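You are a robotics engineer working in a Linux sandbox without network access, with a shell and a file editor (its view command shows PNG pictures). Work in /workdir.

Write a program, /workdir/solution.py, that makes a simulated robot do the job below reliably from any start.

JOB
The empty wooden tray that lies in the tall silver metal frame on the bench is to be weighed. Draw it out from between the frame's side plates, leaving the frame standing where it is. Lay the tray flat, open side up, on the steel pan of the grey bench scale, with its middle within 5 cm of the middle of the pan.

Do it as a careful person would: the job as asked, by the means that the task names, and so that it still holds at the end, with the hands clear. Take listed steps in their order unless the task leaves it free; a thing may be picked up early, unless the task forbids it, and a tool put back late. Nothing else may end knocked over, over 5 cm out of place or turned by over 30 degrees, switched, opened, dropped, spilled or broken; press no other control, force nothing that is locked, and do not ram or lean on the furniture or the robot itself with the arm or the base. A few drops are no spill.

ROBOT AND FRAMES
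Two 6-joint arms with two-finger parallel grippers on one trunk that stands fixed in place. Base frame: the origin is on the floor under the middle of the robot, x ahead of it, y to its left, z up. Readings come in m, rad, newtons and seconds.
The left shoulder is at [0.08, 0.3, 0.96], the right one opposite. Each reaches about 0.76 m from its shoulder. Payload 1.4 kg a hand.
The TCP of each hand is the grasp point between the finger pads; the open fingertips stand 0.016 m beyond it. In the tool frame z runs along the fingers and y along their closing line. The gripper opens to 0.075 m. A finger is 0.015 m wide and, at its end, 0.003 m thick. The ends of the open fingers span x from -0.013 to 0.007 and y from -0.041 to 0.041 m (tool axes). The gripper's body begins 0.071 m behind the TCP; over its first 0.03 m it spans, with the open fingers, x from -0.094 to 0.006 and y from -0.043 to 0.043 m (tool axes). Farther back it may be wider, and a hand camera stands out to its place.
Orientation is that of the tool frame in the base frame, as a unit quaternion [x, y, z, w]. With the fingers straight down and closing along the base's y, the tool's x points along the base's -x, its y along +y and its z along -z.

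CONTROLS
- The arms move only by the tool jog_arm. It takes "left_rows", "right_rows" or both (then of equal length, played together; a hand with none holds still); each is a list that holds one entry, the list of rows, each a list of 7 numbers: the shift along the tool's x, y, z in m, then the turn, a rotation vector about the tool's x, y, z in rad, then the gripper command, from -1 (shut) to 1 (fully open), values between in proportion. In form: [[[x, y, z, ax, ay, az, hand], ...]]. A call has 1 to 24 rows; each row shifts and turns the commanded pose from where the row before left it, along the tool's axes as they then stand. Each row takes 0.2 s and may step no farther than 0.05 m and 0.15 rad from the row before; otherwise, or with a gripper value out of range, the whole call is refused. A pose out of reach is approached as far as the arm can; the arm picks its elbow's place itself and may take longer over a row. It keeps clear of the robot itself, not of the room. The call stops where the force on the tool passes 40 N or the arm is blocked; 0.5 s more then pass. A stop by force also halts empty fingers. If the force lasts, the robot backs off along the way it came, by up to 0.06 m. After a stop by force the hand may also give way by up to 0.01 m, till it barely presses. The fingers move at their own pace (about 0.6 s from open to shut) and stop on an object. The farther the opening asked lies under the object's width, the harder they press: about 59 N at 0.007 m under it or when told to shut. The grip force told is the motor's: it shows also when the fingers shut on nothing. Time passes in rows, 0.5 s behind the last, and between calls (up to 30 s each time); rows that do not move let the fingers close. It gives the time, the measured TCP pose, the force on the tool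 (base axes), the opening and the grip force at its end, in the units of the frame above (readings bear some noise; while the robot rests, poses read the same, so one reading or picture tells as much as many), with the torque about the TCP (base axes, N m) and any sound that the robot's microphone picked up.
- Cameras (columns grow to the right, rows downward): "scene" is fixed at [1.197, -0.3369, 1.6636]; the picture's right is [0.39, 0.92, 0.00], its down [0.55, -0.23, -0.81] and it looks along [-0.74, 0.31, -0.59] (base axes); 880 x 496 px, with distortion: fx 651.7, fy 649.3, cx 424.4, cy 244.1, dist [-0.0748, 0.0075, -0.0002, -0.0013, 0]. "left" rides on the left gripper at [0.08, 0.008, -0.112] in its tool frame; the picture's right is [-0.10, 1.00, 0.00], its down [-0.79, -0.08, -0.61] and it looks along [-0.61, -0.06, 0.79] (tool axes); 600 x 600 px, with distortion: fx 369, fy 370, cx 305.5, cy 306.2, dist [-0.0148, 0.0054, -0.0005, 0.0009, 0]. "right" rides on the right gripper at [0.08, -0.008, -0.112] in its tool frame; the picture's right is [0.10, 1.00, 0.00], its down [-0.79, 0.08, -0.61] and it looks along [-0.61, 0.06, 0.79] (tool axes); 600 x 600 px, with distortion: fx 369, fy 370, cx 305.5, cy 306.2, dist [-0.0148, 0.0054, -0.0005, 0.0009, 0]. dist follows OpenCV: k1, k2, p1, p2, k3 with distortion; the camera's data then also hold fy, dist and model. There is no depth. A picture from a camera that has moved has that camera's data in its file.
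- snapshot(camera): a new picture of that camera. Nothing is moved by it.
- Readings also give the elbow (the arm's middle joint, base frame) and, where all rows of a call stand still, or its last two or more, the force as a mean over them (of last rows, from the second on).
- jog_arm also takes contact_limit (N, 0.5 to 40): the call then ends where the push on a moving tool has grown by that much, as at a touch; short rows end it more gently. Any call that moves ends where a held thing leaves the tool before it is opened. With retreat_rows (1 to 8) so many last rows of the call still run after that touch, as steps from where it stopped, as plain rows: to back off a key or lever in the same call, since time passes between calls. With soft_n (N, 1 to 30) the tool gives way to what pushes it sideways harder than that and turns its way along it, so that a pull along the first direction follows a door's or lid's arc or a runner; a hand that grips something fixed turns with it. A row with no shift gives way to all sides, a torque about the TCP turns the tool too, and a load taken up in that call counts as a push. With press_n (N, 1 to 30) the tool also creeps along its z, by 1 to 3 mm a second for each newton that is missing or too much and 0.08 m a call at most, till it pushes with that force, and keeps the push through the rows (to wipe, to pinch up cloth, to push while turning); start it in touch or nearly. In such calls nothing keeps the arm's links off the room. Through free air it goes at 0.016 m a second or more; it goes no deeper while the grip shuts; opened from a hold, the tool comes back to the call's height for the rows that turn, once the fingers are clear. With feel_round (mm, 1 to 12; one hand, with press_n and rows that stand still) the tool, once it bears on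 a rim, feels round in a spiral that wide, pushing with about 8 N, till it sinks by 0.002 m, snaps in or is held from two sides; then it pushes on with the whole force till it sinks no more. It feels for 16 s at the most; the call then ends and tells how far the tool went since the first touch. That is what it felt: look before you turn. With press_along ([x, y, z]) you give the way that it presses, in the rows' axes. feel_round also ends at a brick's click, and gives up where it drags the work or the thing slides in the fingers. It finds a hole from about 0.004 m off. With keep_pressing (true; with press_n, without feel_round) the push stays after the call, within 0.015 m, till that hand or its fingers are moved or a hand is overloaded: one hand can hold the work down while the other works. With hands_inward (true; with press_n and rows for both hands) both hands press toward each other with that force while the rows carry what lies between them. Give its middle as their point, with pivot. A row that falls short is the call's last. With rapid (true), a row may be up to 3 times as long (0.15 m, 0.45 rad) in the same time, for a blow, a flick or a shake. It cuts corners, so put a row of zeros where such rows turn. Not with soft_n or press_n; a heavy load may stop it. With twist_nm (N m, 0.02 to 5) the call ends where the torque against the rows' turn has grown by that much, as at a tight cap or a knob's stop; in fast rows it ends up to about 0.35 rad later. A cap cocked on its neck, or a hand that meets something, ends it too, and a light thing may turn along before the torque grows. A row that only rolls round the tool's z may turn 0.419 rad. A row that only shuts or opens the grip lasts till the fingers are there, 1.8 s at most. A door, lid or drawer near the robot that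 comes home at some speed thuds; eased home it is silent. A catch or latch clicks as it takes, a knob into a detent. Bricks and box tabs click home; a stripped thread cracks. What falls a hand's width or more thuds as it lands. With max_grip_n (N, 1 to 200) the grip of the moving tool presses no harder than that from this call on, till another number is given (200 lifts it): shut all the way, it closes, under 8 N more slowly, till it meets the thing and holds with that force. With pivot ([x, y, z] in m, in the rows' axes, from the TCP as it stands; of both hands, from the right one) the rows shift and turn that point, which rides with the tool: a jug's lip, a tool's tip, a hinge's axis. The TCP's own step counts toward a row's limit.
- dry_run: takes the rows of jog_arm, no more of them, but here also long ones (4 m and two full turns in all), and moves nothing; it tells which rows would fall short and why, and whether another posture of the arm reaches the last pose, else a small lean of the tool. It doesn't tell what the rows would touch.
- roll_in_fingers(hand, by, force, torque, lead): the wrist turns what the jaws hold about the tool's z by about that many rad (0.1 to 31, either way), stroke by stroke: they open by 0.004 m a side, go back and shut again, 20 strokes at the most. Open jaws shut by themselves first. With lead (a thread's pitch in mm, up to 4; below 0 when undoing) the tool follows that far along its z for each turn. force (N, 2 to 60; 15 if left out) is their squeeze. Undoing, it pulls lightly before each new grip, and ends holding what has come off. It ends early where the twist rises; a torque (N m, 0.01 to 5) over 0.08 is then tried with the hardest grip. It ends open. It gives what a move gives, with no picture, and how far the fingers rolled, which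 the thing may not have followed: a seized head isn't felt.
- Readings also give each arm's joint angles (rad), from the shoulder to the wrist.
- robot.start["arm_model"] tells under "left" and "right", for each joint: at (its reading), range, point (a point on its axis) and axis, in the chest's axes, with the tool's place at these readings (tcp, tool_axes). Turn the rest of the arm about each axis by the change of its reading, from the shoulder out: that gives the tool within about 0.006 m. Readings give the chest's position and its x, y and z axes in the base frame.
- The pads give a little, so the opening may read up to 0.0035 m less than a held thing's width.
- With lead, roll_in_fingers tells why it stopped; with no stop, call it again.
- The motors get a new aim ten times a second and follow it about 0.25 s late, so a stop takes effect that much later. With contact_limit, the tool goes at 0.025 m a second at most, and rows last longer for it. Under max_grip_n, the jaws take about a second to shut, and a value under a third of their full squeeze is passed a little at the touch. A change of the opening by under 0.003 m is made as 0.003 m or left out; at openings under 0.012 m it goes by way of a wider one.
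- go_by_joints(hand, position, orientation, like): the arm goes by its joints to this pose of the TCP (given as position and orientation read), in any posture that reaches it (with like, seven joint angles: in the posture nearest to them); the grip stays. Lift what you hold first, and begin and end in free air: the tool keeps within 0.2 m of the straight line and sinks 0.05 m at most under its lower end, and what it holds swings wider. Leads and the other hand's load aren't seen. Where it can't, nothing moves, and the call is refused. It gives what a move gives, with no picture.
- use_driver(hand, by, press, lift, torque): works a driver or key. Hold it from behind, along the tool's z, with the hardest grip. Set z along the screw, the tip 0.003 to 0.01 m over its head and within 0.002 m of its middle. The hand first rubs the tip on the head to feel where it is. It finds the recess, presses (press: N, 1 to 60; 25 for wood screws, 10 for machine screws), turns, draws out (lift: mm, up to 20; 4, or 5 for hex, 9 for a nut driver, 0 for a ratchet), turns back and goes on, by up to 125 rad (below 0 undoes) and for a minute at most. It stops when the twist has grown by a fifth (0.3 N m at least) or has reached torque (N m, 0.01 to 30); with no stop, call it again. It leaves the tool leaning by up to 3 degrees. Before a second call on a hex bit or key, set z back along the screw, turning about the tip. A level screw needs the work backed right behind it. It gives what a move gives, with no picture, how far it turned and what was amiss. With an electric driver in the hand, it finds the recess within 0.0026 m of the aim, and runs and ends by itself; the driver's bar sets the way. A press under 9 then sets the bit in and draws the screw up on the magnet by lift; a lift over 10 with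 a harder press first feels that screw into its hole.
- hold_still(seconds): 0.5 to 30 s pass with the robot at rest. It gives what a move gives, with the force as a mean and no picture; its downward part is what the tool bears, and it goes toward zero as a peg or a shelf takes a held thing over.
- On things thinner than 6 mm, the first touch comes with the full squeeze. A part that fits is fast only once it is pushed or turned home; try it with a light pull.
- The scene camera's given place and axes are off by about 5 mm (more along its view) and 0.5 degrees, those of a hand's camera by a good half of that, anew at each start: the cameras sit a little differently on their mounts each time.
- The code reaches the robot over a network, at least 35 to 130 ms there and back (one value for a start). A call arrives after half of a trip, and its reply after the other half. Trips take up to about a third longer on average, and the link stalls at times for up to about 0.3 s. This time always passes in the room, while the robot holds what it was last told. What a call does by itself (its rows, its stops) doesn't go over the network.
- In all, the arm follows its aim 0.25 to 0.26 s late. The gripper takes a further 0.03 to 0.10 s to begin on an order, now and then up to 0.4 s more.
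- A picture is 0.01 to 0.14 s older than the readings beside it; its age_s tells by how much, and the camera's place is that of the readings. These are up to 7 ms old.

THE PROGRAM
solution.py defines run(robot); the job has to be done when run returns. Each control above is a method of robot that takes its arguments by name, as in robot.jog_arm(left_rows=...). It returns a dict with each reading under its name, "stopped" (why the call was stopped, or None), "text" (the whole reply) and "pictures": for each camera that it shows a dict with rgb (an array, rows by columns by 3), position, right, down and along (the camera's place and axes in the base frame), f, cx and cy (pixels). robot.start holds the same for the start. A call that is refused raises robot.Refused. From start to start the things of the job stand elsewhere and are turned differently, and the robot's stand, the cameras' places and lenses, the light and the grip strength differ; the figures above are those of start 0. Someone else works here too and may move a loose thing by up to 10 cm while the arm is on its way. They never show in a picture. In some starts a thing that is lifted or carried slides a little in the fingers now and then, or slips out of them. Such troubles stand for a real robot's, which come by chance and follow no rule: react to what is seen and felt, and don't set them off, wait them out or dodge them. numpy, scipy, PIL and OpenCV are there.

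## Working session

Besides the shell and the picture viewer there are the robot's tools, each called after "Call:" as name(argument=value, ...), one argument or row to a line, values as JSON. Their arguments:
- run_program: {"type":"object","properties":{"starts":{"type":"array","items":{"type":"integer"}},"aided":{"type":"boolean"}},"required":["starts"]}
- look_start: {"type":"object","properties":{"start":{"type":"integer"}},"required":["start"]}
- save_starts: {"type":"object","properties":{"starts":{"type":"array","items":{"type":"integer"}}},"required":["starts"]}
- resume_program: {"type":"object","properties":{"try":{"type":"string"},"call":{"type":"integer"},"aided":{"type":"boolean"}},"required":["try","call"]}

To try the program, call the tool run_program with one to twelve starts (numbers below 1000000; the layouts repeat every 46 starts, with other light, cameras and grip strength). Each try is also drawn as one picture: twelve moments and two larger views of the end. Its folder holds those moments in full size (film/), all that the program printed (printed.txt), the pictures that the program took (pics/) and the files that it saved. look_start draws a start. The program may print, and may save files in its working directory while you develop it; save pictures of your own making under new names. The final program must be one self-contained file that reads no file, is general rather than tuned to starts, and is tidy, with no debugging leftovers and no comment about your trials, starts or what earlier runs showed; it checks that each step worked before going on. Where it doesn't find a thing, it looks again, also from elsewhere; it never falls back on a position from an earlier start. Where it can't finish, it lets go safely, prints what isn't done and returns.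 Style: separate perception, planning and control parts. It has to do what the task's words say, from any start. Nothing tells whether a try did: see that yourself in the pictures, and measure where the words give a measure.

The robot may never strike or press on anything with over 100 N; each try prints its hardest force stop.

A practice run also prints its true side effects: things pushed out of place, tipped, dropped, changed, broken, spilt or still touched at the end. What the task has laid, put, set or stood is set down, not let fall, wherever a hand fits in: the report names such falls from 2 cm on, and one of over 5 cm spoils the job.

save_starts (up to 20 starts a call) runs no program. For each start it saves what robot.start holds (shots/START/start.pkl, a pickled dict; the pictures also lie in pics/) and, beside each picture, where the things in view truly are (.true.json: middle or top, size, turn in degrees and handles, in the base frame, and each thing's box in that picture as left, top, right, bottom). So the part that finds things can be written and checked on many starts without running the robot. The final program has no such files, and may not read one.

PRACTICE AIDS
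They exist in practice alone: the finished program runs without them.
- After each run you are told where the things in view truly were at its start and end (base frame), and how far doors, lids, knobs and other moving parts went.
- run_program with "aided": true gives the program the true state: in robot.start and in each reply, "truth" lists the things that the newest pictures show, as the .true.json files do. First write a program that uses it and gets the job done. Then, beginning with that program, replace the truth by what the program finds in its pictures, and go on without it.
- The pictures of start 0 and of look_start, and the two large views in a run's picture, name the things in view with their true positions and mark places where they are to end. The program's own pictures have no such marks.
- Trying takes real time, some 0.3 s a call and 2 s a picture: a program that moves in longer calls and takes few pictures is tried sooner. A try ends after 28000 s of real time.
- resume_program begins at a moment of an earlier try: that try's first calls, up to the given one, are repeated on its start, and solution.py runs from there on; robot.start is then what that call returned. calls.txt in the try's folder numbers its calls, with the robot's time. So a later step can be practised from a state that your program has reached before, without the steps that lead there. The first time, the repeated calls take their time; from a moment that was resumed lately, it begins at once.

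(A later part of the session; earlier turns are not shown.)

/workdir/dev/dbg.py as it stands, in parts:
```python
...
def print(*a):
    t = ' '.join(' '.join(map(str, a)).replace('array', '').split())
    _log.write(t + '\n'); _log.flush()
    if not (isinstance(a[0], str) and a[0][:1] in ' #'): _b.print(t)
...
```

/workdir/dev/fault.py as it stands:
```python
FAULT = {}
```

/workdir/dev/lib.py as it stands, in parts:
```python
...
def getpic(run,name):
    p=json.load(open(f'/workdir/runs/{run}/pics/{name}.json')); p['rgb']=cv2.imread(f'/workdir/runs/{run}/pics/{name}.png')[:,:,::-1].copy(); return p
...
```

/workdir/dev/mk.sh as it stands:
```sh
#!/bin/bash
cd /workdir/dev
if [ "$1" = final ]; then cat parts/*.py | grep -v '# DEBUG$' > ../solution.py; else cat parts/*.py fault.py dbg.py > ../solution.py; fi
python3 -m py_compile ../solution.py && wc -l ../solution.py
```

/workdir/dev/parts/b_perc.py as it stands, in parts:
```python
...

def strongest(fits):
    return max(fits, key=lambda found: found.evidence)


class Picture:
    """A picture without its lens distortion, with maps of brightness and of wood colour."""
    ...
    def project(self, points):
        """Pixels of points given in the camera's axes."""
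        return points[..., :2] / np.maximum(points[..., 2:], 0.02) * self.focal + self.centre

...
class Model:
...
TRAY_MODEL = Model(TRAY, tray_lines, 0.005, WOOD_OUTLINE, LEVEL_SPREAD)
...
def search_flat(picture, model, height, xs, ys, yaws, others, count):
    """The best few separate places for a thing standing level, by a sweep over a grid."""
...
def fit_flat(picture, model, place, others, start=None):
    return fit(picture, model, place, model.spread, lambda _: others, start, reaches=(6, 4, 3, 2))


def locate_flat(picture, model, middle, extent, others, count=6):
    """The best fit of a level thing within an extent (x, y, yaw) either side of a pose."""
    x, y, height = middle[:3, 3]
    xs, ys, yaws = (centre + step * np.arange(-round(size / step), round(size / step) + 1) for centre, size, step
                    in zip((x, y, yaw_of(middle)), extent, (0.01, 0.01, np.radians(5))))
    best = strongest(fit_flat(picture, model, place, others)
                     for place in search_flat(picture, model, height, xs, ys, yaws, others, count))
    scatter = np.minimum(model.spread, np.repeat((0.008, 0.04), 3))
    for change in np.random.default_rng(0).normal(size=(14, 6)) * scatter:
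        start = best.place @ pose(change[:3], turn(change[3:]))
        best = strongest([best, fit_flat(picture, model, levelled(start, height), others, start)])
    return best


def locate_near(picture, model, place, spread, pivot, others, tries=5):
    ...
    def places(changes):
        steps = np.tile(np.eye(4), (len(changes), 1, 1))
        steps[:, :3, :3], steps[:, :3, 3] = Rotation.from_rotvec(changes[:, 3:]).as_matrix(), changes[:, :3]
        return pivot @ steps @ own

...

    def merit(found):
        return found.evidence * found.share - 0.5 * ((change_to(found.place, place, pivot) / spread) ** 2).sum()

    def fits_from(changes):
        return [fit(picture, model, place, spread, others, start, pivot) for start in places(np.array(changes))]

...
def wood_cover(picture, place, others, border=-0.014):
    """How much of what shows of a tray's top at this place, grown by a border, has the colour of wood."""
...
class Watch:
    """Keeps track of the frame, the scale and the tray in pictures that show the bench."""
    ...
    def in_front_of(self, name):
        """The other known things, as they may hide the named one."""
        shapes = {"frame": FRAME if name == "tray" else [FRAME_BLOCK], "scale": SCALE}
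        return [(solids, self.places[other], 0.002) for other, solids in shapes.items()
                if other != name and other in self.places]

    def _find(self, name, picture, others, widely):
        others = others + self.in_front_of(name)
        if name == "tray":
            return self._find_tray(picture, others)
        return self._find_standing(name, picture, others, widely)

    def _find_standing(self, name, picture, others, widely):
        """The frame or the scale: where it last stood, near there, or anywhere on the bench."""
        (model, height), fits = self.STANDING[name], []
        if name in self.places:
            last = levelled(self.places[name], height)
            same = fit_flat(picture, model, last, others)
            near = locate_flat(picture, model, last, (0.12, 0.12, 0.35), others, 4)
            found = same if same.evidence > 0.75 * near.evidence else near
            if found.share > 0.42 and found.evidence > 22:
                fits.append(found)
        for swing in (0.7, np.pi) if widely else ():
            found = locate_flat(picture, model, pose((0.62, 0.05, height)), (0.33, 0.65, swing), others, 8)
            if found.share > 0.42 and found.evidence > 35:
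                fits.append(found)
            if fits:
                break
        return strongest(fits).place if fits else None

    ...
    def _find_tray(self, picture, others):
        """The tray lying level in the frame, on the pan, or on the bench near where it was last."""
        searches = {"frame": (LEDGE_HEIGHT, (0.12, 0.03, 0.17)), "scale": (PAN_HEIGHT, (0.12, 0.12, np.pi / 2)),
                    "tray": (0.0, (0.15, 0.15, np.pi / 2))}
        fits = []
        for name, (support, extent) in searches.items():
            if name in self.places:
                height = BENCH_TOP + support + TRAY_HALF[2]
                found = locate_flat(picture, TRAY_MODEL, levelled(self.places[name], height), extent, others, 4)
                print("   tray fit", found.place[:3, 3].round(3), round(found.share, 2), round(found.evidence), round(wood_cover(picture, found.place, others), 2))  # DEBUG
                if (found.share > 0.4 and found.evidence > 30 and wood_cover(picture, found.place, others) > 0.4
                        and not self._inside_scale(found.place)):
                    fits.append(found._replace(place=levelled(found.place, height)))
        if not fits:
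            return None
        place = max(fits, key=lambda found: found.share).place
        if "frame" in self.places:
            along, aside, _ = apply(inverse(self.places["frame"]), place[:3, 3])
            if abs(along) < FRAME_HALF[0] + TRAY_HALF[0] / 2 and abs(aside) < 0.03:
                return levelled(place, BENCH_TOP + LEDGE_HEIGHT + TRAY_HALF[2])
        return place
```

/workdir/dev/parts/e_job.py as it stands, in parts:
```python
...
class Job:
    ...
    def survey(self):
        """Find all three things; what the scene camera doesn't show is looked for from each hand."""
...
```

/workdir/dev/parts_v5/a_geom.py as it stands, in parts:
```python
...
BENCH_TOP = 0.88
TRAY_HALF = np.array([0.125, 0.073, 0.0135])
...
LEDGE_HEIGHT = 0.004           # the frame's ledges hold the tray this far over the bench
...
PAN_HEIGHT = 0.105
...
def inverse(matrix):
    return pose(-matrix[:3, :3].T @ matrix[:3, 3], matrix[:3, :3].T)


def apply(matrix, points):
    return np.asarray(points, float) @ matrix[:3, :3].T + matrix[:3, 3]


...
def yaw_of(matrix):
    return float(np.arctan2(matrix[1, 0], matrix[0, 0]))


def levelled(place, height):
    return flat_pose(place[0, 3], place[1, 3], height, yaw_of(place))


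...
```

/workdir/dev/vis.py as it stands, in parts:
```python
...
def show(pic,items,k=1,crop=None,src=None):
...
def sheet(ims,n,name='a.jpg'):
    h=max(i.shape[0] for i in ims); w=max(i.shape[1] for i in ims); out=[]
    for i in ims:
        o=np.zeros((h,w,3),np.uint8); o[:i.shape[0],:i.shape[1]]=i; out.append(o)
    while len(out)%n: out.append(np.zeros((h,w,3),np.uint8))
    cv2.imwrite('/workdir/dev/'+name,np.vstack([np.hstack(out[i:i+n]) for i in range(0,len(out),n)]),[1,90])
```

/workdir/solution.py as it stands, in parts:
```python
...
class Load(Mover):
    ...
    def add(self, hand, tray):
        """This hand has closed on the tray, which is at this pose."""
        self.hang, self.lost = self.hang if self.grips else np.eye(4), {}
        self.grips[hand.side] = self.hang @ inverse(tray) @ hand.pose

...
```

```bash
cd /workdir; for r in 042_start115 042_start122; do echo == $r; ls runs/$r runs/$r/pics | head -120 | tr '\n' ' '; echo; grep -n -E "tray fit|Setback|tray from pan|moved by" runs/$r/dbg.txt runs/$r/printed.txt | cut -c1-170 | head -70; done; cat dev/vis.py; cat dev/dbg.py
```

```text
== 042_start115
runs/042_start115: calls.txt dbg.txt film film.png pics printed.txt solution.py  runs/042_start115/pics: 000_left.json 000_left.png 000_right.json 000_right.png 000_scene.json 000_scene.png 014_scene.json 014_scene.png 020_scene.json 020_scene.png 021_right.json 021_right.png 025_right.json 025_right.png 029_right.json 029_right.png 032_scene.json 032_scene.png 034_scene.json 034_scene.png 036_scene.json 036_scene.png 038_scene.json 038_scene.png 040_scene.json 040_scene.png 053_scene.json 053_scene.png 059_scene.json 059_scene.png 065_scene.json 065_scene.png 071_left.json 071_left.png 082_scene.json 082_scene.png 083_left.json 083_left.png 085_left.json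 085_left.png 089_left.json 089_left.png 095_right.json 095_right.png 097_right.json 097_right.png 101_right.json 101_right.png 107_scene.json 107_scene.png 111_scene.json 111_scene.png 113_scene.json 113_scene.png 115_scene.json 115_scene.png 123_scene.json 123_scene.png 144_scene.json 144_scene.png 150_scene.json 150_scene.png 151_left.json 151_left.png 153_left.json 153_left.png 156_left.json 156_left.png 165_scene.json 165_scene.png 181_scene.json 181_scene.png 
runs/042_start115/dbg.txt:1:tray fit [ 0.671 -0.282 0.9 ] 0.81 155 0.8
runs/042_start115/dbg.txt:2:tray fit [ 0.847 -0.024 0.999] 0.13 30 0.01
runs/042_start115/dbg.txt:16:tray fit [ 0.67 -0.284 0.899] 0.74 154 0.81
runs/042_start115/dbg.txt:17:tray fit [ 0.869 -0.102 0.999] 0.15 34 0.0
runs/042_start115/dbg.txt:18:tray fit [ 0.667 -0.284 0.896] 0.69 143 0.81
runs/042_start115/dbg.txt:19:tray from pan [-0.068 -0.333 -0.088]
runs/042_start115/dbg.txt:29:frame moved by [0.1 0.1 0.1]
runs/042_start115/dbg.txt:30:scale moved by [-0.1 0.4 -0.2]
runs/042_start115/dbg.txt:31:tray fit [ 0.67 -0.284 0.899] 0.76 161 0.82
runs/042_start115/dbg.txt:32:tray fit [ 0.621 -0.072 0.999] 0.08 8 0.0
runs/042_start115/dbg.txt:33:tray fit [ 0.667 -0.284 0.896] 0.72 152 0.82
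runs/042_start115/dbg.txt:34:tray moved by [-0.2 0.2 0. ]
runs/042_start115/dbg.txt:48:frame moved by [-2. 0.6 -1.1]
runs/042_start115/dbg.txt:51:frame moved by [-2.8 -0.1 -1.8]
runs/042_start115/dbg.txt:54:frame moved by [-2.8 0.2 -1.8]
runs/042_start115/dbg.txt:57:frame moved by [-0.1 -0.4 -1.7]
runs/042_start115/dbg.txt:60:frame moved by [ 4.5 0. -2.9]
runs/042_start115/dbg.txt:64:Setback: the tray slipped out of the fingers.
runs/042_start115/dbg.txt:74:tray fit [ 0.562 -0.264 0.897] 0.28 28 0.54
runs/042_start115/dbg.txt:75:tray fit [ 0.842 -0.054 0.998] 0.06 9 0.0
runs/042_start115/dbg.txt:76:tray fit [ 0.377 -0.268 0.894] 0.97 49 0.87
runs/042_start115/dbg.txt:77:tray from pan [-0.362 -0.313 -0.092]
runs/042_start115/dbg.txt:88:frame moved by [ 0.7 -0.1 0.1]
runs/042_start115/dbg.txt:89:scale moved by [-1.5 1.6 -2.7]
runs/042_start115/dbg.txt:90:tray fit [ 0.563 -0.264 0.898] 0.38 29 0.54
runs/042_start115/dbg.txt:91:tray fit [ 0.847 -0.019 0.998] 0.15 30 0.01
runs/042_start115/dbg.txt:92:tray fit [ 0.448 -0.276 0.893] 0.8 41 0.92
runs/042_start115/dbg.txt:93:tray moved by [71.8 -7.3 0. ]
runs/042_start115/dbg.txt:94:Setback: the tray has been moved.
runs/042_start115/dbg.txt:101:tray fit [ 0.631 -0.267 0.898] 0.29 28 0.28
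runs/042_start115/dbg.txt:102:tray fit [ 0.68 -0.066 0.999] 0.14 26 0.0
runs/042_start115/dbg.txt:103:tray fit [ 0.428 -0.226 0.894] 0.38 52 0.72
runs/042_start115/dbg.txt:112:tray fit [ 0.538 -0.258 0.897] 0.43 92 0.62
runs/042_start115/dbg.txt:113:tray fit [0.671 0.065 0.995] 0.37 46 0.02
runs/042_start115/dbg.txt:114:tray fit [ 0.453 -0.268 0.893] 0.75 172 0.85
runs/042_start115/dbg.txt:120:tray from pan [-0.285 -0.314 -0.092]
runs/042_start115/dbg.txt:131:frame moved by [1.3 0.6 0.8]
runs/042_start115/dbg.txt:132:scale moved by [-0. 0.3 -0.1]
runs/042_start115/dbg.txt:133:tray fit [ 0.562 -0.267 0.898] 0.37 30 0.54
runs/042_start115/dbg.txt:134:tray fit [ 0.68 -0.066 0.998] 0.14 28 0.0
runs/042_start115/dbg.txt:135:tray fit [ 0.428 -0.226 0.894] 0.37 49 0.71
runs/042_start115/dbg.txt:136:tray moved by None
runs/042_start115/dbg.txt:180:scale moved by [ 0.1 0.1 -0.2]
runs/042_start115/dbg.txt:185:scale moved by [ 0.4 -0.4 0.5]
runs/042_start115/dbg.txt:190:scale moved by [ 0.3 -0. 0.2]
runs/042_start115/dbg.txt:206:scale moved by [ 0.4 -0.2 0.8]
runs/042_start115/dbg.txt:230:tray fit [ 0.572 -0.299 0.898] 0.11 20 0.0
runs/042_start115/dbg.txt:231:tray fit [0.703 0.032 1.001] 0.88 136 0.82
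runs/042_start115/dbg.txt:232:tray fit [0.567 0.126 0.894] 0.46 15 nan
runs/042_start115/dbg.txt:233:tray from pan [-0.033 -0.016 0.013]
runs/042_start115/dbg.txt:243:frame moved by [0.4 0.1 0.2]
runs/042_start115/dbg.txt:244:scale moved by [-0.6 1. -0.8]
runs/042_start115/dbg.txt:245:tray fit [ 0.631 -0.264 0.897] 0.12 15 0.0
runs/042_start115/dbg.txt:246:tray fit [0.703 0.032 1.001] 0.88 141 0.82
runs/042_start115/dbg.txt:247:tray fit [0.568 0.127 0.894] 0.46 15 nan
runs/042_start115/dbg.txt:248:tray moved by [-0.1 0. 0. ]
runs/042_start115/dbg.txt:272:scale moved by [-0.8 0.5 -1.6]
runs/042_start115/dbg.txt:290:tray fit [ 0.725 -0.269 0.897] 0.15 38 0.0
runs/042_start115/dbg.txt:291:tray fit [0.736 0.046 1.001] 0.92 122 0.83
runs/042_start115/dbg.txt:292:tray fit [0.607 0.155 0.894] 0.0 0 nan
runs/042_start115/dbg.txt:293:tray from pan [ 0.001 -0.004 0.013]
runs/042_start115/printed.txt:1:Setback: the tray slipped out of the fingers.
runs/042_start115/printed.txt:2:Setback: the tray has been moved.
== 042_start122
runs/042_start122: calls.txt dbg.txt film film.png pics printed.txt solution.py  runs/042_start122/pics: 000_left.json 000_left.png 000_right.json 000_right.png 000_scene.json 000_scene.png 011_scene.json 011_scene.png 017_scene.json 017_scene.png 018_right.json 018_right.png 022_right.json 022_right.png 026_right.json 026_right.png 029_scene.json 029_scene.png 032_scene.json 032_scene.png 035_scene.json 035_scene.png 038_scene.json 038_scene.png 041_scene.json 041_scene.png 048_scene.json 048_scene.png 052_scene.json 052_scene.png 054_scene.json 054_scene.png 056_scene.json 056_scene.png 058_scene.json 058_scene.png 080_scene.json 080_scene.png 086_scene.json 086_scene.png 092_scene.json 092_scene.png 
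runs/042_start122/dbg.txt:1:tray fit [ 0.475 -0.243 0.897] 0.55 99 0.96
runs/042_start122/dbg.txt:2:tray fit [ 0.44 -0.039 0.998] 0.06 11 0.0
runs/042_start122/dbg.txt:14:tray fit [ 0.475 -0.243 0.896] 0.53 91 0.93
runs/042_start122/dbg.txt:15:tray fit [ 0.431 -0.049 0.999] 0.07 13 0.0
runs/042_start122/dbg.txt:16:tray fit [ 0.471 -0.241 0.891] 0.67 123 0.88
runs/042_start122/dbg.txt:17:tray from pan [-0.058 -0.326 -0.088]
runs/042_start122/dbg.txt:26:frame moved by [-3.5 0.3 1.4]
runs/042_start122/dbg.txt:27:scale moved by [ 0.1 -0.3 0.1]
runs/042_start122/dbg.txt:28:tray fit [ 0.475 -0.243 0.897] 0.54 96 0.95
runs/042_start122/dbg.txt:29:tray fit [ 0.439 -0.04 0.998] 0.07 12 0.0
runs/042_start122/dbg.txt:30:tray fit [ 0.471 -0.241 0.891] 0.62 109 0.89
runs/042_start122/dbg.txt:31:tray moved by [-0.5 0. 0. ]
runs/042_start122/dbg.txt:45:frame moved by [-2.4 0.1 1.7]
runs/042_start122/dbg.txt:48:frame moved by [-3.3 -0.3 1.3]
runs/042_start122/dbg.txt:51:frame moved by [-2.8 0.1 1.6]
runs/042_start122/dbg.txt:54:frame moved by [-2.8 0.1 1.6]
runs/042_start122/dbg.txt:57:frame moved by [-3. 0.1 1.5]
runs/042_start122/dbg.txt:73:scale moved by [ 0.1 -0.1 0.2]
runs/042_start122/dbg.txt:78:scale moved by [ 0.5 -0.3 0.8]
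runs/042_start122/dbg.txt:83:scale moved by [-3.6 -1.1 4.7]
runs/042_start122/dbg.txt:88:scale moved by [-4.5 -1.2 4.8]
runs/042_start122/dbg.txt:110:tray fit [ 0.451 -0.223 0.898] 0.14 18 0.0
runs/042_start122/dbg.txt:111:tray fit [0.463 0.094 0.998] 0.46 90 0.55
runs/042_start122/dbg.txt:112:tray fit [0.401 0.177 0.894] 0.0 0 nan
runs/042_start122/dbg.txt:113:tray from pan [-0.059 0.011 0.013]
runs/042_start122/dbg.txt:124:frame moved by [-4.7 0.9 0.8]
runs/042_start122/dbg.txt:125:scale moved by [ 0.2 -0.1 0.1]
runs/042_start122/dbg.txt:126:tray fit [ 0.451 -0.223 0.898] 0.14 17 0.0
runs/042_start122/dbg.txt:127:tray fit [0.536 0.102 0.998] 0.57 105 0.88
runs/042_start122/dbg.txt:128:tray fit [0.319 0.182 0.893] 0.43 46 nan
runs/042_start122/dbg.txt:129:tray moved by [73.2 7.7 0. ]
runs/042_start122/dbg.txt:130:Setback: the tray has been moved.
runs/042_start122/dbg.txt:137:tray fit [ 0.378 -0.214 0.898] 0.2 21 0.0
runs/042_start122/dbg.txt:138:tray fit [0.535 0.101 0.998] 0.51 94 0.91
runs/042_start122/dbg.txt:139:tray fit [0.406 0.172 0.894] 0.0 0 nan
runs/042_start122/dbg.txt:140:tray from pan [0.012 0.017 0.013]
runs/042_start122/printed.txt:1:Setback: the tray has been moved.
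import sys; sys.path.insert(0,'/workdir/dev')
import glob,time
import lib as L
exec(''.join(open(f).read() for f in sorted(glob.glob('/workdir/dev/parts/*.py'))))
np.set_printoptions(precision=4,suppress=True,linewidth=170)
def show(pic,items,k=1,crop=None,src=None):
    im=np.clip(pic.rgb[:,:,::-1]*1.1,0,255).astype(np.uint8) if src is None else cv2.cvtColor((src*255).clip(0,255).astype(np.uint8),cv2.COLOR_GRAY2BGR)
    o=np.zeros(2)
    if crop is not None: im=im[crop[1]:crop[3],crop[0]:crop[2]]; o=np.array(crop[:2])
    im=cv2.resize(im,None,fx=k,fy=k,interpolation=cv2.INTER_CUBIC)
    for model,place,cam,others in items:
        m=model.marks(place,cam,others); px,n=m.in_picture(pic,inverse(cam)@place)
        for u,kd in zip(px,m.kinds):
            u=((u+.5-o)*k-.5)
            if np.abs(u).max()<5000: cv2.circle(im,tuple(int(v) for v in np.round(u*16)),16,[(0,255,0),(255,255,0),(0,0,255)][kd],-1,cv2.LINE_AA,4)
    return im
def sheet(ims,n,name='a.jpg'):
    h=max(i.shape[0] for i in ims); w=max(i.shape[1] for i in ims); out=[]
    for i in ims:
        o=np.zeros((h,w,3),np.uint8); o[:i.shape[0],:i.shape[1]]=i; out.append(o)
    while len(out)%n: out.append(np.zeros((h,w,3),np.uint8))
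    cv2.imwrite('/workdir/dev/'+name,np.vstack([np.hstack(out[i:i+n]) for i in range(0,len(out),n)]),[1,90])


import builtins as _b
np.set_printoptions(precision=4, suppress=True, linewidth=200)
_log = open('dbg.txt', 'w')
def print(*a):
    t = ' '.join(' '.join(map(str, a)).replace('array', '').split())
    _log.write(t + '\n'); _log.flush()
    if not (isinstance(a[0], str) and a[0][:1] in ' #'): _b.print(t)
class _Spy:
    def __init__(s, r):
        s.r = r; s.start = r.start; s.Refused = r.Refused; s.n = 0
        s.cmd = {h: pose(r.start[h + '_position'], Rotation.from_quat(r.start[h + '_orientation']).as_matrix()) for h in ('left', 'right')}
    def jog_arm(s, **k):
        r = s.r.jog_arm(**k); s.n += 1; out = []
        for h in ('left', 'right'):
            if h + '_rows' in k:
                t = pose(r[h + '_position'], Rotation.from_quat(r[h + '_orientation']).as_matrix())
                for row in k[h + '_rows'][0]: s.cmd[h] = s.cmd[h] @ pose(row[:3], turn(row[3:6]))
                if r['stopped']: s.cmd[h] = t
                lead = 'C' + str(np.r_[1e3 * (s.cmd[h] - t)[:3, 3], np.degrees(turn_vector(s.cmd[h][:3, :3] @ t[:3, :3].T))].round().astype(int))
                out += [f"{h[0]}{len(k[h + '_rows'][0])}", stance_of(t).round(3), lead, 'F', np.round(r[h + '_force']).astype(int), 'o', r[h + '_opening'], round(r[h + '_gripper_force'])]
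        print(f"#{s.n} t={r['time']}", *out, r['stopped'] or '', [l for l in r['text'].split('\n') if 'sound' in l or 'heard' in l or 'short' in l or 'clear of' in l] or '')
        return r
    def snapshot(s, **k):
        r = s.r.snapshot(**k); s.n += 1
        print(f"#{s.n} snap", k['camera'], *[f"{t['name'].split()[-1]} {t.get('centre', t.get('top'))} {t['yaw']} {t.get('tilt')}" for t in r.get('truth', []) if t['name'] in ('empty wooden tray',)])
        return r
    def __getattr__(s, n): return getattr(s.r, n)
_run = run
def run(robot):
    for t in robot.start.get('truth', []):
        if t['name'] == 'empty wooden tray':
            for k, f in globals().get('FAULTS', {}).items():
                if np.allclose(k, t['centre'][:2], atol=0.0012): FAULT.update(f)
    _run(_Spy(robot))

# ---- fault injection for practice
_check = Load.play
def _play(self, rows):
    _check(self, rows)
    f = FAULT.get('slip')
    if f and f['when'](self):
        del FAULT['slip']; side = f.get('side'); side = list(self.grips)[0] if side == 'ANY' else side; R = self.drive.robot
        print('INJECT', side, f.get('droop'))
        if side:
            hand = self.all_hands[side]; hand.set_fingers(HALF_OPEN); hand.step_to(shifted(hand.pose, (0, 0, 0.024)), SLOW); hand.set_fingers(SHUT)
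        if f.get('droop'):
            for other in self.grips:
                if other != side:
                    R.jog_arm(**{other + '_rows': [[[0, 0, 0, 0, 0, 0, -1]] * f['droop'][1]]}, max_grip_n=f['droop'][0])
                    self.drive.reading = R.jog_arm(**{other + '_rows': [[[0, 0, 0, 0, 0, 0, -1]] * 3]}, max_grip_n=200)
        self.check()
Load.play = _play
_find = Watch._find
def _blind(self, name, picture, others, widely):
    if name in FAULT.get('blind', ()) and picture.width > 700: return None
    return _find(self, name, picture, others, widely)
Watch._find = _blind
_take = Job.take
def _take2(self, hand, grip):
    if FAULT.get('second') and self.load.grips:
        FAULT['second'] -= 1
        self.travel(hand, way_in(self.layout.tray, grip)[0])
        raise Setback('INJECTED second hand fails')
    _take(self, hand, grip)
Job.take = _take2
_landing = Planner.landing
Planner.landing = lambda self, grips, layout: None if FAULT.get('no_landing') else _landing(self, grips, layout)
_lub = Load.lower_until_borne
def _lub2(self, depth):
    R = self.drive.robot; aided = 'truth' in R.start
    if aided: R.snapshot(camera='scene')
    _lub(self, depth)
    if aided: R.snapshot(camera='scene')
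Load.lower_until_borne = _lub2
```

```bash
cd /workdir/dev; cat > t19.py <<'EOF'
from vis import *
run='042_start122'
w=Watch()
p0=Picture(L.getpic(run,'011_scene')); print(w.survey(p0,[])); 
print({k:(v[:3,3],yaw_of(v)) for k,v in w.places.items()})
ims=[]
for n in ('080_scene','086_scene','092_scene'):
    pic=Picture(L.getpic(run,n)); others=w.in_front_of('tray')
    h=BENCH_TOP+PAN_HEIGHT+TRAY_HALF[2]
    for pl in search_flat(pic,TRAY_MODEL,h,w.places['scale'][0,3]+np.arange(-12,13)*.01,w.places['scale'][1,3]+np.arange(-12,13)*.01,yaw_of(w.places['scale'])+np.radians(5)*np.arange(-18,19),others,10):
        f=fit_flat(pic,TRAY_MODEL,pl,others); print(n,pl[:2,3],round(yaw_of(pl),2),'->',f.place[:3,3],round(yaw_of(f.place),2),round(f.share,2),round(f.evidence),round(wood_cover(pic,f.place,others),2))
    f=locate_flat(pic,TRAY_MODEL,levelled(w.places['scale'],h),(0.12,0.12,np.pi/2),others,4); print('  best',f.place[:3,3],f.share,f.evidence)
    c=pic.project(apply(inverse(pic.pose),f.place[:3,3])).astype(int)
    crop=(max(c[0]-130,0),max(c[1]-100,0),c[0]+130,c[1]+100)
    ims+= [show(pic,[(TRAY_MODEL,f.place,pic.pose,others)],2,crop), show(pic,[(TRAY_MODEL,f.place,pic.pose,others)],2,crop,pic.wood)]
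sheet(ims,2)
EOF
python3 t19.py
```

```text
   tray fit [ 0.475 -0.243  0.896] 0.53 91 0.93
   tray fit [ 0.431 -0.049  0.999] 0.07 13 0.0
[]
{'frame': (array([ 0.4711, -0.2405,  0.8728]), 0.008795168963788973), 'scale': (array([0.5281, 0.085 , 0.9773]), 0.004041945324788829), 'tray': (array([ 0.4751, -0.2426,  0.8975]), 0.007602799413800929)}
080_scene [0.5381 0.105 ] 0.88 -> [0.5373 0.1003 0.9965] 0.9 0.49 87 0.83
080_scene [0.4581 0.095 ] -0.69 -> [0.4647 0.0926 0.9983] -0.68 0.41 76 0.55
080_scene [0.5281 0.085 ] 0.88 -> [0.5249 0.0843 0.9965] 0.91 0.36 54 0.76
080_scene [0.5081 0.155 ] -0.78 -> [0.5067 0.1468 0.9986] -0.7 0.36 53 0.55
080_scene [0.5581 0.125 ] 0.88 -> [0.5565 0.1242 0.997 ] 0.9 0.31 44 0.67
080_scene [0.5081 0.065 ] 0.88 -> [0.5069 0.0624 0.9962] 0.9 0.33 62 0.69
080_scene [0.5481 0.025 ] -0.61 -> [0.552  0.0227 0.9985] -0.67 0.36 82 0.62
080_scene [0.5781 0.155 ] 0.88 -> [0.5789 0.152  0.9981] 0.9 0.27 47 0.49
080_scene [0.5281 0.095 ] 1.14 -> [0.5369 0.0984 0.9973] 0.94 0.54 99 0.88
080_scene [0.5581 0.095 ] 0.7 -> [0.5534 0.0962 0.9988] 0.75 0.29 36 0.79
  best [0.5366 0.1014 0.9981] 0.5797399384731596 106.96236320899334
086_scene [0.5381 0.105 ] 0.88 -> [0.5373 0.1003 0.9965] 0.9 0.51 89 0.85
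086_scene [0.4581 0.095 ] -0.69 -> [0.4645 0.093  0.9984] -0.68 0.42 80 0.56
086_scene [0.5581 0.125 ] 0.88 -> [0.5565 0.1242 0.9971] 0.9 0.3 44 0.68
086_scene [0.5281 0.085 ] 0.88 -> [0.525  0.0844 0.9965] 0.91 0.38 60 0.76
086_scene [0.5081 0.155 ] -0.78 -> [0.5059 0.1467 0.9984] -0.7 0.39 61 0.56
086_scene [0.5081 0.065 ] 0.88 -> [0.5071 0.0623 0.9963] 0.9 0.35 65 0.69
086_scene [0.5481 0.025 ] -0.61 -> [0.5516 0.0228 0.9985] -0.68 0.35 80 0.62
086_scene [0.5781 0.155 ] 0.88 -> [0.579  0.1519 0.9981] 0.9 0.26 46 0.5
086_scene [0.5281 0.095 ] 1.14 -> [0.5373 0.0994 0.9968] 0.92 0.58 105 0.87
086_scene [0.5581 0.095 ] 0.7 -> [0.5544 0.0984 0.9987] 0.74 0.29 36 0.82
  best [0.5365 0.1015 0.998 ] 0.5762844009155577 106.25716282636859
092_scene [0.5381 0.105 ] 0.88 -> [0.5374 0.1003 0.9965] 0.9 0.5 87 0.84
092_scene [0.4581 0.095 ] -0.69 -> [0.4647 0.0927 0.9983] -0.68 0.41 75 0.55
092_scene [0.5081 0.155 ] -0.78 -> [0.5085 0.1492 0.9985] -0.72 0.31 40 0.55
092_scene [0.5281 0.085 ] 0.88 -> [0.5249 0.0843 0.9966] 0.91 0.36 54 0.76
092_scene [0.5581 0.125 ] 0.88 -> [0.5565 0.1242 0.9971] 0.9 0.31 43 0.67
092_scene [0.5081 0.065 ] 0.88 -> [0.507  0.0624 0.9963] 0.9 0.33 60 0.69
092_scene [0.5481 0.025 ] -0.61 -> [0.5516 0.0228 0.9985] -0.68 0.35 82 0.61
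092_scene [0.5781 0.155 ] 0.88 -> [0.5789 0.152  0.9981] 0.9 0.26 47 0.49
092_scene [0.5281 0.095 ] 1.14 -> [0.5368 0.0983 0.9973] 0.94 0.54 99 0.88
092_scene [0.5581 0.095 ] 0.7 -> [0.555  0.0981 0.9987] 0.74 0.29 37 0.82
  best [0.5367 0.1014 0.9981] 0.5720632872120901 104.37791676667985
```

View /workdir/dev/a.jpg

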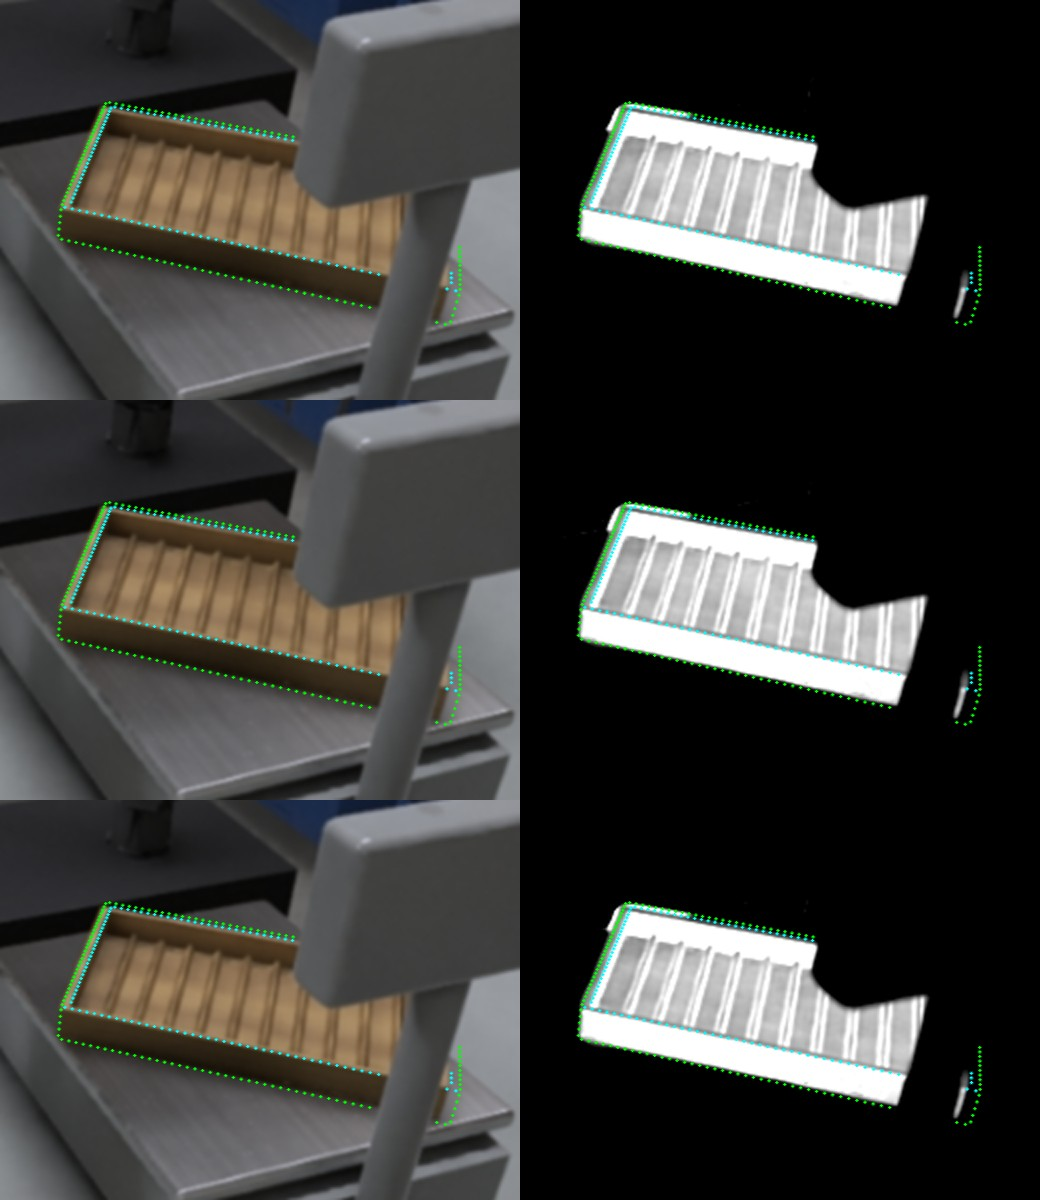

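```bash
cd /workdir/dev; cp -r parts parts_v6; python3 - <<'EOF'
p='parts/b_perc.py'; s=open(p).read()
s=s.replace('''def strongest(fits):
    return max(fits, key=lambda found: found.evidence)
''','''def evidence_of(found):
    return found.evidence
''')
s=s.replace('''def locate_flat(picture, model, middle, extent, others, count=6):''','''def locate_flat(picture, model, middle, extent, others, count, merit=evidence_of):''')
s=s.replace('''    best = strongest(fit_flat(picture, model, place, others)
                     for place in search_flat(picture, model, height, xs, ys, yaws, others, count))
''','''    places = search_flat(picture, model, height, xs, ys, yaws, others, count)
    best = max((fit_flat(picture, model, place, others) for place in places), key=merit)
''')
s=s.replace('''        best = strongest([best, fit_flat(picture, model, levelled(start, height), others, start)])
''','''        best = max(best, fit_flat(picture, model, levelled(start, height), others, start), key=merit)
''')
s=s.replace('''        return strongest(fits).place if fits else None''','''        return max(fits, key=evidence_of).place if fits else None''')
s=s.replace('''        searches = {"frame": (LEDGE_HEIGHT, (0.12, 0.03, 0.17)), "scale": (PAN_HEIGHT, (0.12, 0.12, np.pi / 2)),
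''','''        def merit(found):
            return found.evidence * np.nan_to_num(wood_cover(picture, found.place, others))

        searches = {"frame": (LEDGE_HEIGHT, (0.12, 0.03, 0.17)), "scale": (PAN_HEIGHT, (0.12, 0.12, np.pi / 2)),
''')
s=s.replace('''levelled(self.places[name], height), extent, others, 4)''','''levelled(self.places[name], height), extent, others, 5, merit)''')
open(p,'w').write(s)
EOF
grep -n strongest parts/*.py; awk 'length>120 && !/DEBUG/' parts/*.py; ls /workdir/shots | tr '\n' ' '; ls /workdir/runs | tr '\n' ' '; for t in t1 t2 t3 t4 t16 t17 t18; do echo "== $t"; head -14 $t.py | cut -c1-200; done
```

```text
0 1 10 100 101 102 103 104 105 106 107 108 109 11 110 111 112 113 114 115 116 117 12 13 14 15 16 17 18 19 2 20 21 22 23 24 25 26 27 28 29 3 30 31 32 33 4 46 47 48 49 5 50 51 52 53 54 55 56 57 58 59 6 60 61 62 63 64 65 66 67 68 69 7 70 71 72 73 74 75 76 77 78 79 8 9 92 93 94 95 96 97 98 99 002_start1 004_start18 005_start18 006_start18 007_start9 008_start9 009_start0 009_start1 009_start18 010_start1 010_start10 010_start19 010_start23 010_start24 010_start30 011_start11 011_start12 011_start15 011_start2 011_start23 011_start26 011_start3 011_start4 011_start5 011_start6 011_start7 011_start8 012_start23 013_start11 013_start12 013_start15 013_start2 013_start25 013_start26 013_start3 013_start4 013_start5 013_start6 013_start7 013_start8 014_start5 015_start2 015_start4 016_start23 017_start15 018_start2 019_start0 019_start1 019_start10 019_start11 019_start15 019_start19 019_start32 019_start4 019_start8 019_start9 023_start15 024_start0 025_start12 025_start18 025_start20 025_start23 025_start7 026_start47 026_start48 026_start49 026_start50 026_start51 026_start52 026_start59 026_start61 026_start71 026_start76 027_start13 027_start2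 027_start30 027_start5 027_start8 028_start53 029_start46 029_start55 029_start56 029_start57 029_start60 029_start62 029_start63 029_start65 029_start69 029_start70 029_start72 029_start78 030_start54 030_start58 030_start60 030_start63 030_start64 030_start66 030_start68 030_start73 030_start74 030_start77 031_start1 031_start10 031_start15 031_start2 031_start24 031_start4 032_start10 032_start2 032_start69 033_start69 034_start69 035_start69 036_start69 037_start69 038_start69 039_start104 039_start114 039_start116 039_start23 039_start93 039_start99 040_start93 041_start103 041_start93 042_start101 042_start115 042_start119 042_start122 042_start67 042_start75 042_start79 042_start92 042_start94 042_start97 == t1
from vis import *
for s in range(34):
    tr,pan,_=L.truth(s); pic=Picture(L.load(s)['pictures']['scene'])
    t0=time.time()
    F=locate_flat(pic,FRAME_MODEL,pose((.62,.05,.88)),(.33,.65,.7),[],4); fr=F.place
    S=locate_flat(pic,SCALE_MODEL,pose((.62,.05,.985)),(.33,.65,.7),[([FRAME_BLOCK],fr,0.002)],8)
    T=locate_flat(pic,TRAY_MODEL,flat_pose(*fr[:2,3],.8975,yaw_of(fr)),(.1,.02,.09),[(FRAME,fr,0.002)],4)
    N=locate_flat(pic,TRAY_MODEL,flat_pose(*S.place[:2,3],.9985,0),(.1,.1,1.57),[(FRAME,fr,0.002),(SCALE[2:],S.place,.002)],4)
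    f=lambda X,t:'%s %.1f sh %.2f n %d'%(((X.place[:3,3]-t)*1e3).round().astype(int),np.degrees(yaw_of(X.place)),X.share,X.evidence)
    print(s,'S',f(S,pan),'| F',f(F,np.r_[tr[:2],.88]),'| T',f(T,tr),'| F-T',((fr-T.place)[:2,3]*1e3).round(),'S-T',(((S.place-T.place)[:2,3]-(pan-tr)[:2])*1e3).round(),'null %.2f %d'%N[1:],'%.1fs'%(ti
== t2
from vis import *
import pickle
log=pickle.load(open('../runs/004_start18/log.pkl','rb'))
tray=flat_pose(.546,-.03,.8975,0); ims=[]
for tag,c,r,last in log:
    if tag[:1]!='v': continue
    pic=Picture(r['pictures'][c]); tool=pose(last['left_position'],Rotation.from_quat(last['left_orientation']).as_matrix())
    oth=lambda p:[(FRAME,p@pose((0,0,-.0175)),0.002),(gripper_solids(last['left_opening']),tool,0.002)]
    t0=time.time()
    pl,sh,n=locate_near(pic,TRAY_MODEL,tray,[.01]*3+[.05]*3,tool[:3,3],oth)
    true=tray@inverse(pl)@tool
    print(tag,'%.2f %d'%(sh,n),'dp',(true[:3,3]-tool[:3,3])*1e3,'dR',np.degrees(turn_vector(true[:3,:3]@tool[:3,:3].T)),'%.1f'%(time.time()-t0))
    print((inverse(tool)@pic.pose)[:3,3])
    ims.append(show(pic,[(TRAY_MODEL,pl,pic.pose,oth(pl)),(FRAME_MODEL,pl@pose((0,0,-.0175)),pic.pose,oth(pl)[1:])],2.4,(20,140,360,470)))
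== t3
from vis import *
ims=[]
for s in (1,8,24,28,3,20):
    tr,pan,_=L.truth(s); pic=Picture(L.load(s)['pictures']['scene'])
    pl,sh,n=fit(pic,SCALE_MODEL,pose(pan),pic.pose,(.008,.008,.003,.005,.005,.008),reaches=(6,4,3,2))
    px=pic.project(apply(inverse(pic.pose)@pl,np.vstack([x.corners for x in SCALE]))); lo=np.maximum(px.min(0)-12,0).astype(int); hi=np.minimum(px.max(0)+12,[880,496]).astype(int)
    k=min(640/(hi-lo)[0],640/(hi-lo)[1])
    ims.append(show(pic,[(SCALE_MODEL,pl,pic.pose,())],k,(*lo,*hi))); print(s,sh,n,(pl[:3,3]-pan)*1e3)
sheet(ims,3)
== t4
from vis import *
import pickle
log=pickle.load(open('../runs/006_start18/log.pkl','rb'))
tray=flat_pose(.546,-.03,.8975,0); ims=[]
for tag,c,r,last in log[:2]:
    pic=Picture(r['pictures'][c]); tool=pose(last['left_position'],Rotation.from_quat(last['left_orientation']).as_matrix())
    oth=lambda p:[(FRAME,p@pose((0,0,-.0175)),0.002),(gripper_solids(last['left_opening']),tool,0.002)]
    pl,sh,n=locate_near(pic,TRAY_MODEL,tray,[.01]*3+[.05]*3,tool[:3,3],oth)
    X,Z=np.meshgrid(np.arange(-.13,.0,.0001),np.arange(.016,-.016,-.0001))
    P=np.stack([X,np.full_like(X,-.068),Z],-1)
    px=pic.project(apply(inverse(pic.pose)@pl,P)).astype(np.float32)
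    im=cv2.remap((pic.rgb[:,:,::-1]*1.8).clip(0,255).astype(np.uint8),px[...,0],px[...,1],cv2.INTER_CUBIC)
    for x in range(-13,0): cv2.line(im,(int((x*.01+.13)*1e4),0),(int((x*.01+.13)*1e4),15),(0,255,0)); cv2.putText(im,str(x*10),(int((x*.01+.13)*1e4),28),0,.4,(0,255,0))
    for z in(0,-5,-10): cv2.line(im,(0,160-z*10),(1300,160-z*10),(0,255,0))
== t16
from vis import *
import re,sys
def go(run,s):
    st=L.load(s); w=Watch(); w.survey(Picture(st['pictures']['scene']),[]); P=Planner(st)
    names=sorted(os.path.basename(f)[:-4] for f in glob.glob(f'/workdir/runs/{run}/pics/*.png') if '000_' not in f)
    k=-1; tools={}; tray=None; held=[]
    for l in open(f'/workdir/runs/{run}/dbg.txt'):
        if ' snap ' in l: k+=1
        m=re.findall(r' ([lr])\d+ \[([^]]*)\] F \[[^]]*\] o ([\d.]+)',l)
        for h,v,o in m: tools['left' if h=='l' else 'right']=(tools_at(np.array(v.split(),float))[0],float(o))
        if l.startswith('load'):
            a=re.findall(r'\[([^]]*)\]',l); tray=pose(np.array(a[0].split(),float),turn(np.radians(np.array(a[1].split(),float))))
        if l.startswith('sight') and tray is not None and names[k].endswith('scene'):
            pic=Picture(L.getpic(run,names[k])); hs=[t for t,o in tools.values() if o<0.01]
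== t17
from vis import *
ims=[]
for run,s,name,stance,tray in (('029_start63',63,'020_scene',[0.375,-0.093,0.993,1.566,0.857],(0.495,0.02)),('029_start60',60,'019_scene',[0.378,-0.1,0.992,1.575,0.858],(0.503,0.02))):
    st=L.load(s); P=Planner(st); pic=Picture(L.getpic(run,name)); t=tools_at(stance)
    arm=P.arms['right']; pl,re,co,ab=arm.posture(t); hb=carried(t,HAND_BALLS)
    fr=flat_pose(*tray,0.88,0)
    for nm,ss in (('far',stance),('blocked',[0.38,-0.023,0.953,1.578,0.879]),('grasp',[tray[0]-.1225,-0.03,0.908,1.571,0.855])):
        tt=tools_at(ss); a=arm.posture(tt)[3]; h=carried(tt,HAND_BALLS)
        print(s,nm,'arm',np.array([gap_to_solids(a[:,k:k+1],[FRAME_BLOCK],fr)[0] for k in range(6)]).round(3),'hand',gap_to_solids(h,[FRAME_BLOCK],fr).round(3), a[0,3:,:3].round(3).tolist())
    c=pic.project(apply(inverse(pic.pose),ab[0,4,:3])).astype(int); crop=(max(c[0]-110,0),max(c[1]-90,0),c[0]+130,c[1]+130); k=3
    im=show(pic,[],k,crop); im=(255*(im/255.)**0.6).astype(np.uint8)
    for b,col in [(b,(0,255,0)) for b in ab[0]]+[(b,(0,200,255)) for b in hb[0]]:
        q=apply(inverse(pic.pose),b[:3]); u=(pic.project(q)+.5-crop[:2])*k
        cv2.circle(im,tuple(int(v) for v in u),int(b[3]/q[2]*pic.focal[0]*k),col,1,cv2.LINE_AA)
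== t18
from vis import *
import sys,vis
from multiprocessing import Pool
vis.print=lambda *a:None
def one(s):
    tr,pan,_=L.truth(s); P=Planner(L.load(s))
    lay=Layout(pose([*tr[:2],.88]),pose(pan),pose(tr+[0,0,.0005]))
    G=P.choose(lay)
    if G is None: return f'{s} NONE'
    down,leaving=P.landing(G,lay); out=f'{s} pan {pan[:2]} '
    def rr(G,down):
        o=''
        for side,g in G.items():
            play,reach,_,_=P.arms[side].posture(np.array([hovering(down)@g,down@g,shifted(hovering(down),(0,0,.025))@g]))
```

```bash
cd /workdir/dev; cat > t20.py <<'EOF'
import sys,glob,os,re
import lib as L, numpy as np
np.set_printoptions(precision=3,suppress=True,linewidth=170)
def mod(d):
    g={}; exec('\n'.join(l for f in sorted(glob.glob(d+'/*.py')) for l in open(f).read().split('\n') if not l.endswith('# DEBUG')),g); return g
old,new=mod('parts_v6'),mod('parts')
for run in sorted(os.listdir('../runs')):
    if run[:3] not in ('026','029','030','039','041','042'): continue
    names=sorted(os.path.basename(f)[:-4] for f in glob.glob(f'../runs/{run}/pics/*_scene.png'))
    out=[]
    p0,p1=(new['Picture'](L.getpic(run,n)) for n in (names[0],names[-1]))
    w=new['Watch'](); w.survey(p0,[],['frame','scale']); w.survey(p1,[],['scale']); base=dict(w.places)
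    if 'scale' not in base: print(run,'no scale'); continue
    for g in (old,new):
        w=g['Watch'](); w.places=dict(base)
        a=w._find('tray',p0,[],True); b=w._find('tray',p1,[],True)
        out.append((a,b))
    f=lambda t,ref: None if t is None else (g['apply'](g['inverse'](ref),t[:3,3])[:2]*1e3).round().astype(int).tolist()
    print(run,'slot',*[f(o[0],base['frame']) for o in out],'pan',*[f(o[1],base['scale']) for o in out],flush=True)
EOF
timeout 570 python3 t20.py
```

```text
026_start47 slot [1, 0] [1, 0] pan [-24, -18] [-24, -18]
026_start48 slot [0, -1] [0, -1] pan [-13, 16] [-13, 16]
026_start49 slot [-1, 2] [-1, 2] pan [0, 1] [0, 1]
026_start50 slot [-2, 0] [-2, 0] pan [18, -8] [18, -8]
026_start51 slot [1, 2] [1, 2] pan [9, 9] [9, 9]
026_start52 slot [1, -3] [1, -3] pan [-4, 4] [-4, 4]
026_start59 slot [2, -2] [2, -2] pan [-1, 1] [2, 1]
026_start61 slot [-1, 0] [-1, 0] pan [-15, -1] [-15, -1]
026_start71 slot [0, 1] [0, 1] pan [-8, -10] [-8, -10]
026_start76 slot [1, 1] [1, 1] pan [-6, -1] [-6, -1]
029_start46 slot [0, 0] [0, 0] pan [1, -12] [1, -12]
029_start55 slot [1, -1] [1, -1] pan [-4, -12] [-4, -12]
029_start56 slot [-3, -2] [-3, -2] pan [4, -2] [4, -2]
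029_start57 slot [9, -1] [9, -1] pan [-7, -3] [-7, -3]
029_start60 slot [0, 1] [0, 1] pan [-3, -13] [-3, -13]
029_start62 slot [1, 1] [1, 1] pan [3, -15] [3, -15]
029_start63 slot [1, -1] [1, -1] pan [1, 6] [1, 6]
029_start65 slot [0, -1] [0, -1] pan [-7, -2] [-7, -2]
029_start69 slot [-1, 0] [-1, 0] pan [-14, -6] [-14, -6]
029_start70 slot [1, 0] [1, 0] pan [1, 0] [1, 0]
029_start72 slot [1, 2] [1, 2] pan [-15, -7] [-15, -7]
029_start78 slot [11, -11] [11, -11] pan [5, -6] [5, -6]
030_start54 slot [1, 1] [1, 1] pan [1, -12] [1, -12]
030_start58 slot [0, 1] [0, 1] pan [-4, -6] [-4, -6]
030_start60 slot [0, 1] [0, 1] pan [-2, -7] [-2, -7]
```

```bash
cd /workdir/dev; sed -i "s/('026','029','030','039','041','042')/('039','041','042')/" t20.py; timeout 570 python3 t20.py
```

```text
039_start104 slot [0, 2] [0, 2] pan [-2, -15] [-2, -15]
039_start114 slot [2, 0] [2, 0] pan [-14, -22] [-14, -22]
039_start116 slot [0, 1] [0, 1] pan [-2, -8] [-2, -8]
039_start23 slot [2, 0] [2, 0] pan [-17, 8] [-17, 8]
039_start93 slot [0, -1] [0, -1] pan [-2, 4] [-2, 4]
039_start99 slot [4, -3] [4, -3] pan [-18, -9] [-18, -9]
041_start103 slot [-1, 0] [-1, 0] pan [-10, 7] [-10, 7]
041_start93 slot [0, -1] [0, -1] pan [-16, -7] [-16, -7]
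042_start101 slot [1, 2] [1, 2] pan [4, -13] [4, -13]
042_start115 slot [7, 3] [7, 3] pan [1, -4] [1, -4]Traceback (most recent call last):
  File "/workdir/dev/t20.py", line 19, in <module>
    print(run,'slot',*[f(o[0],base['frame']) for o in out],'pan',*[f(o[1],base['scale']) for o in out],flush=True)
                              ~~~~^^^^^^^^^
KeyError: 'frame'
```

```bash
cd /workdir/dev; ./mk.sh final; cd ..; grep -n -i -E "debug|print\(|open\(|truth|pickle|start [0-9]|trial" solution.py; python3 -m pyflakes solution.py 2>&1 | head; awk 'length>120' solution.py; python3 - <<'EOF'
import ast,re,collections
src=open('/workdir/solution.py').read(); t=ast.parse(src)
names=set()
for n in ast.walk(t):
    if isinstance(n,(ast.FunctionDef,ast.ClassDef)): names.add(n.name)
    if isinstance(n,ast.Name) and isinstance(n.ctx,ast.Store): names.add(n.id)
    if isinstance(n,ast.Attribute) and isinstance(n.ctx,ast.Store): names.add(n.attr)
    if isinstance(n,ast.arg): names.add(n.arg)
print([n for n in sorted(names) if len(re.findall(r'\b'+n+r'\b',src))<2])
# unused locals / args
for f in ast.walk(t):
    if isinstance(f,ast.FunctionDef):
        st={n.id for n in ast.walk(f) if isinstance(n,ast.Name) and isinstance(n.ctx,ast.Store)}|{a.arg for a in f.args.args}
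        ld={n.id for n in ast.walk(f) if isinstance(n,ast.Name) and isinstance(n.ctx,ast.Load)}
        u=st-ld-{'_','self'}
        if u: print(f.name,u)
EOF
```

```text
1639 ../solution.py
376:def edge_scores(picture, maps, marks, seen_as, trials):
381:    trials = trials.astype(np.float32)
382:    points = marks.points.astype(np.float32) @ trials[:, :3, :3].transpose(0, 2, 1) + trials[:, None, :3, 3]
443:        def misses(trial):
444:            return (picture.project(apply(to_camera @ moved(trial), marks.points)) * normals).sum(axis=1) - goals
469:        trials = np.tile(place, (len(rows) * len(columns), 1, 1))
470:        trials[:, :2, 3] = list(itertools.product(xs[rows], ys[columns]))
471:        patch = edge_scores(picture, maps, marks, to_camera @ place, to_camera @ trials)
548:    def others(trial):
549:        return fixed + [(solids, trial @ inverse(place) @ where, margin) for solids, where, margin in attached]
1628:                print(f"Setback: {setback}.")
1639:    print("Done: the tray lies on the pan." if amiss is None else f"Not done: {amiss}.")
python3.13: No module named pyflakes
['run']
```

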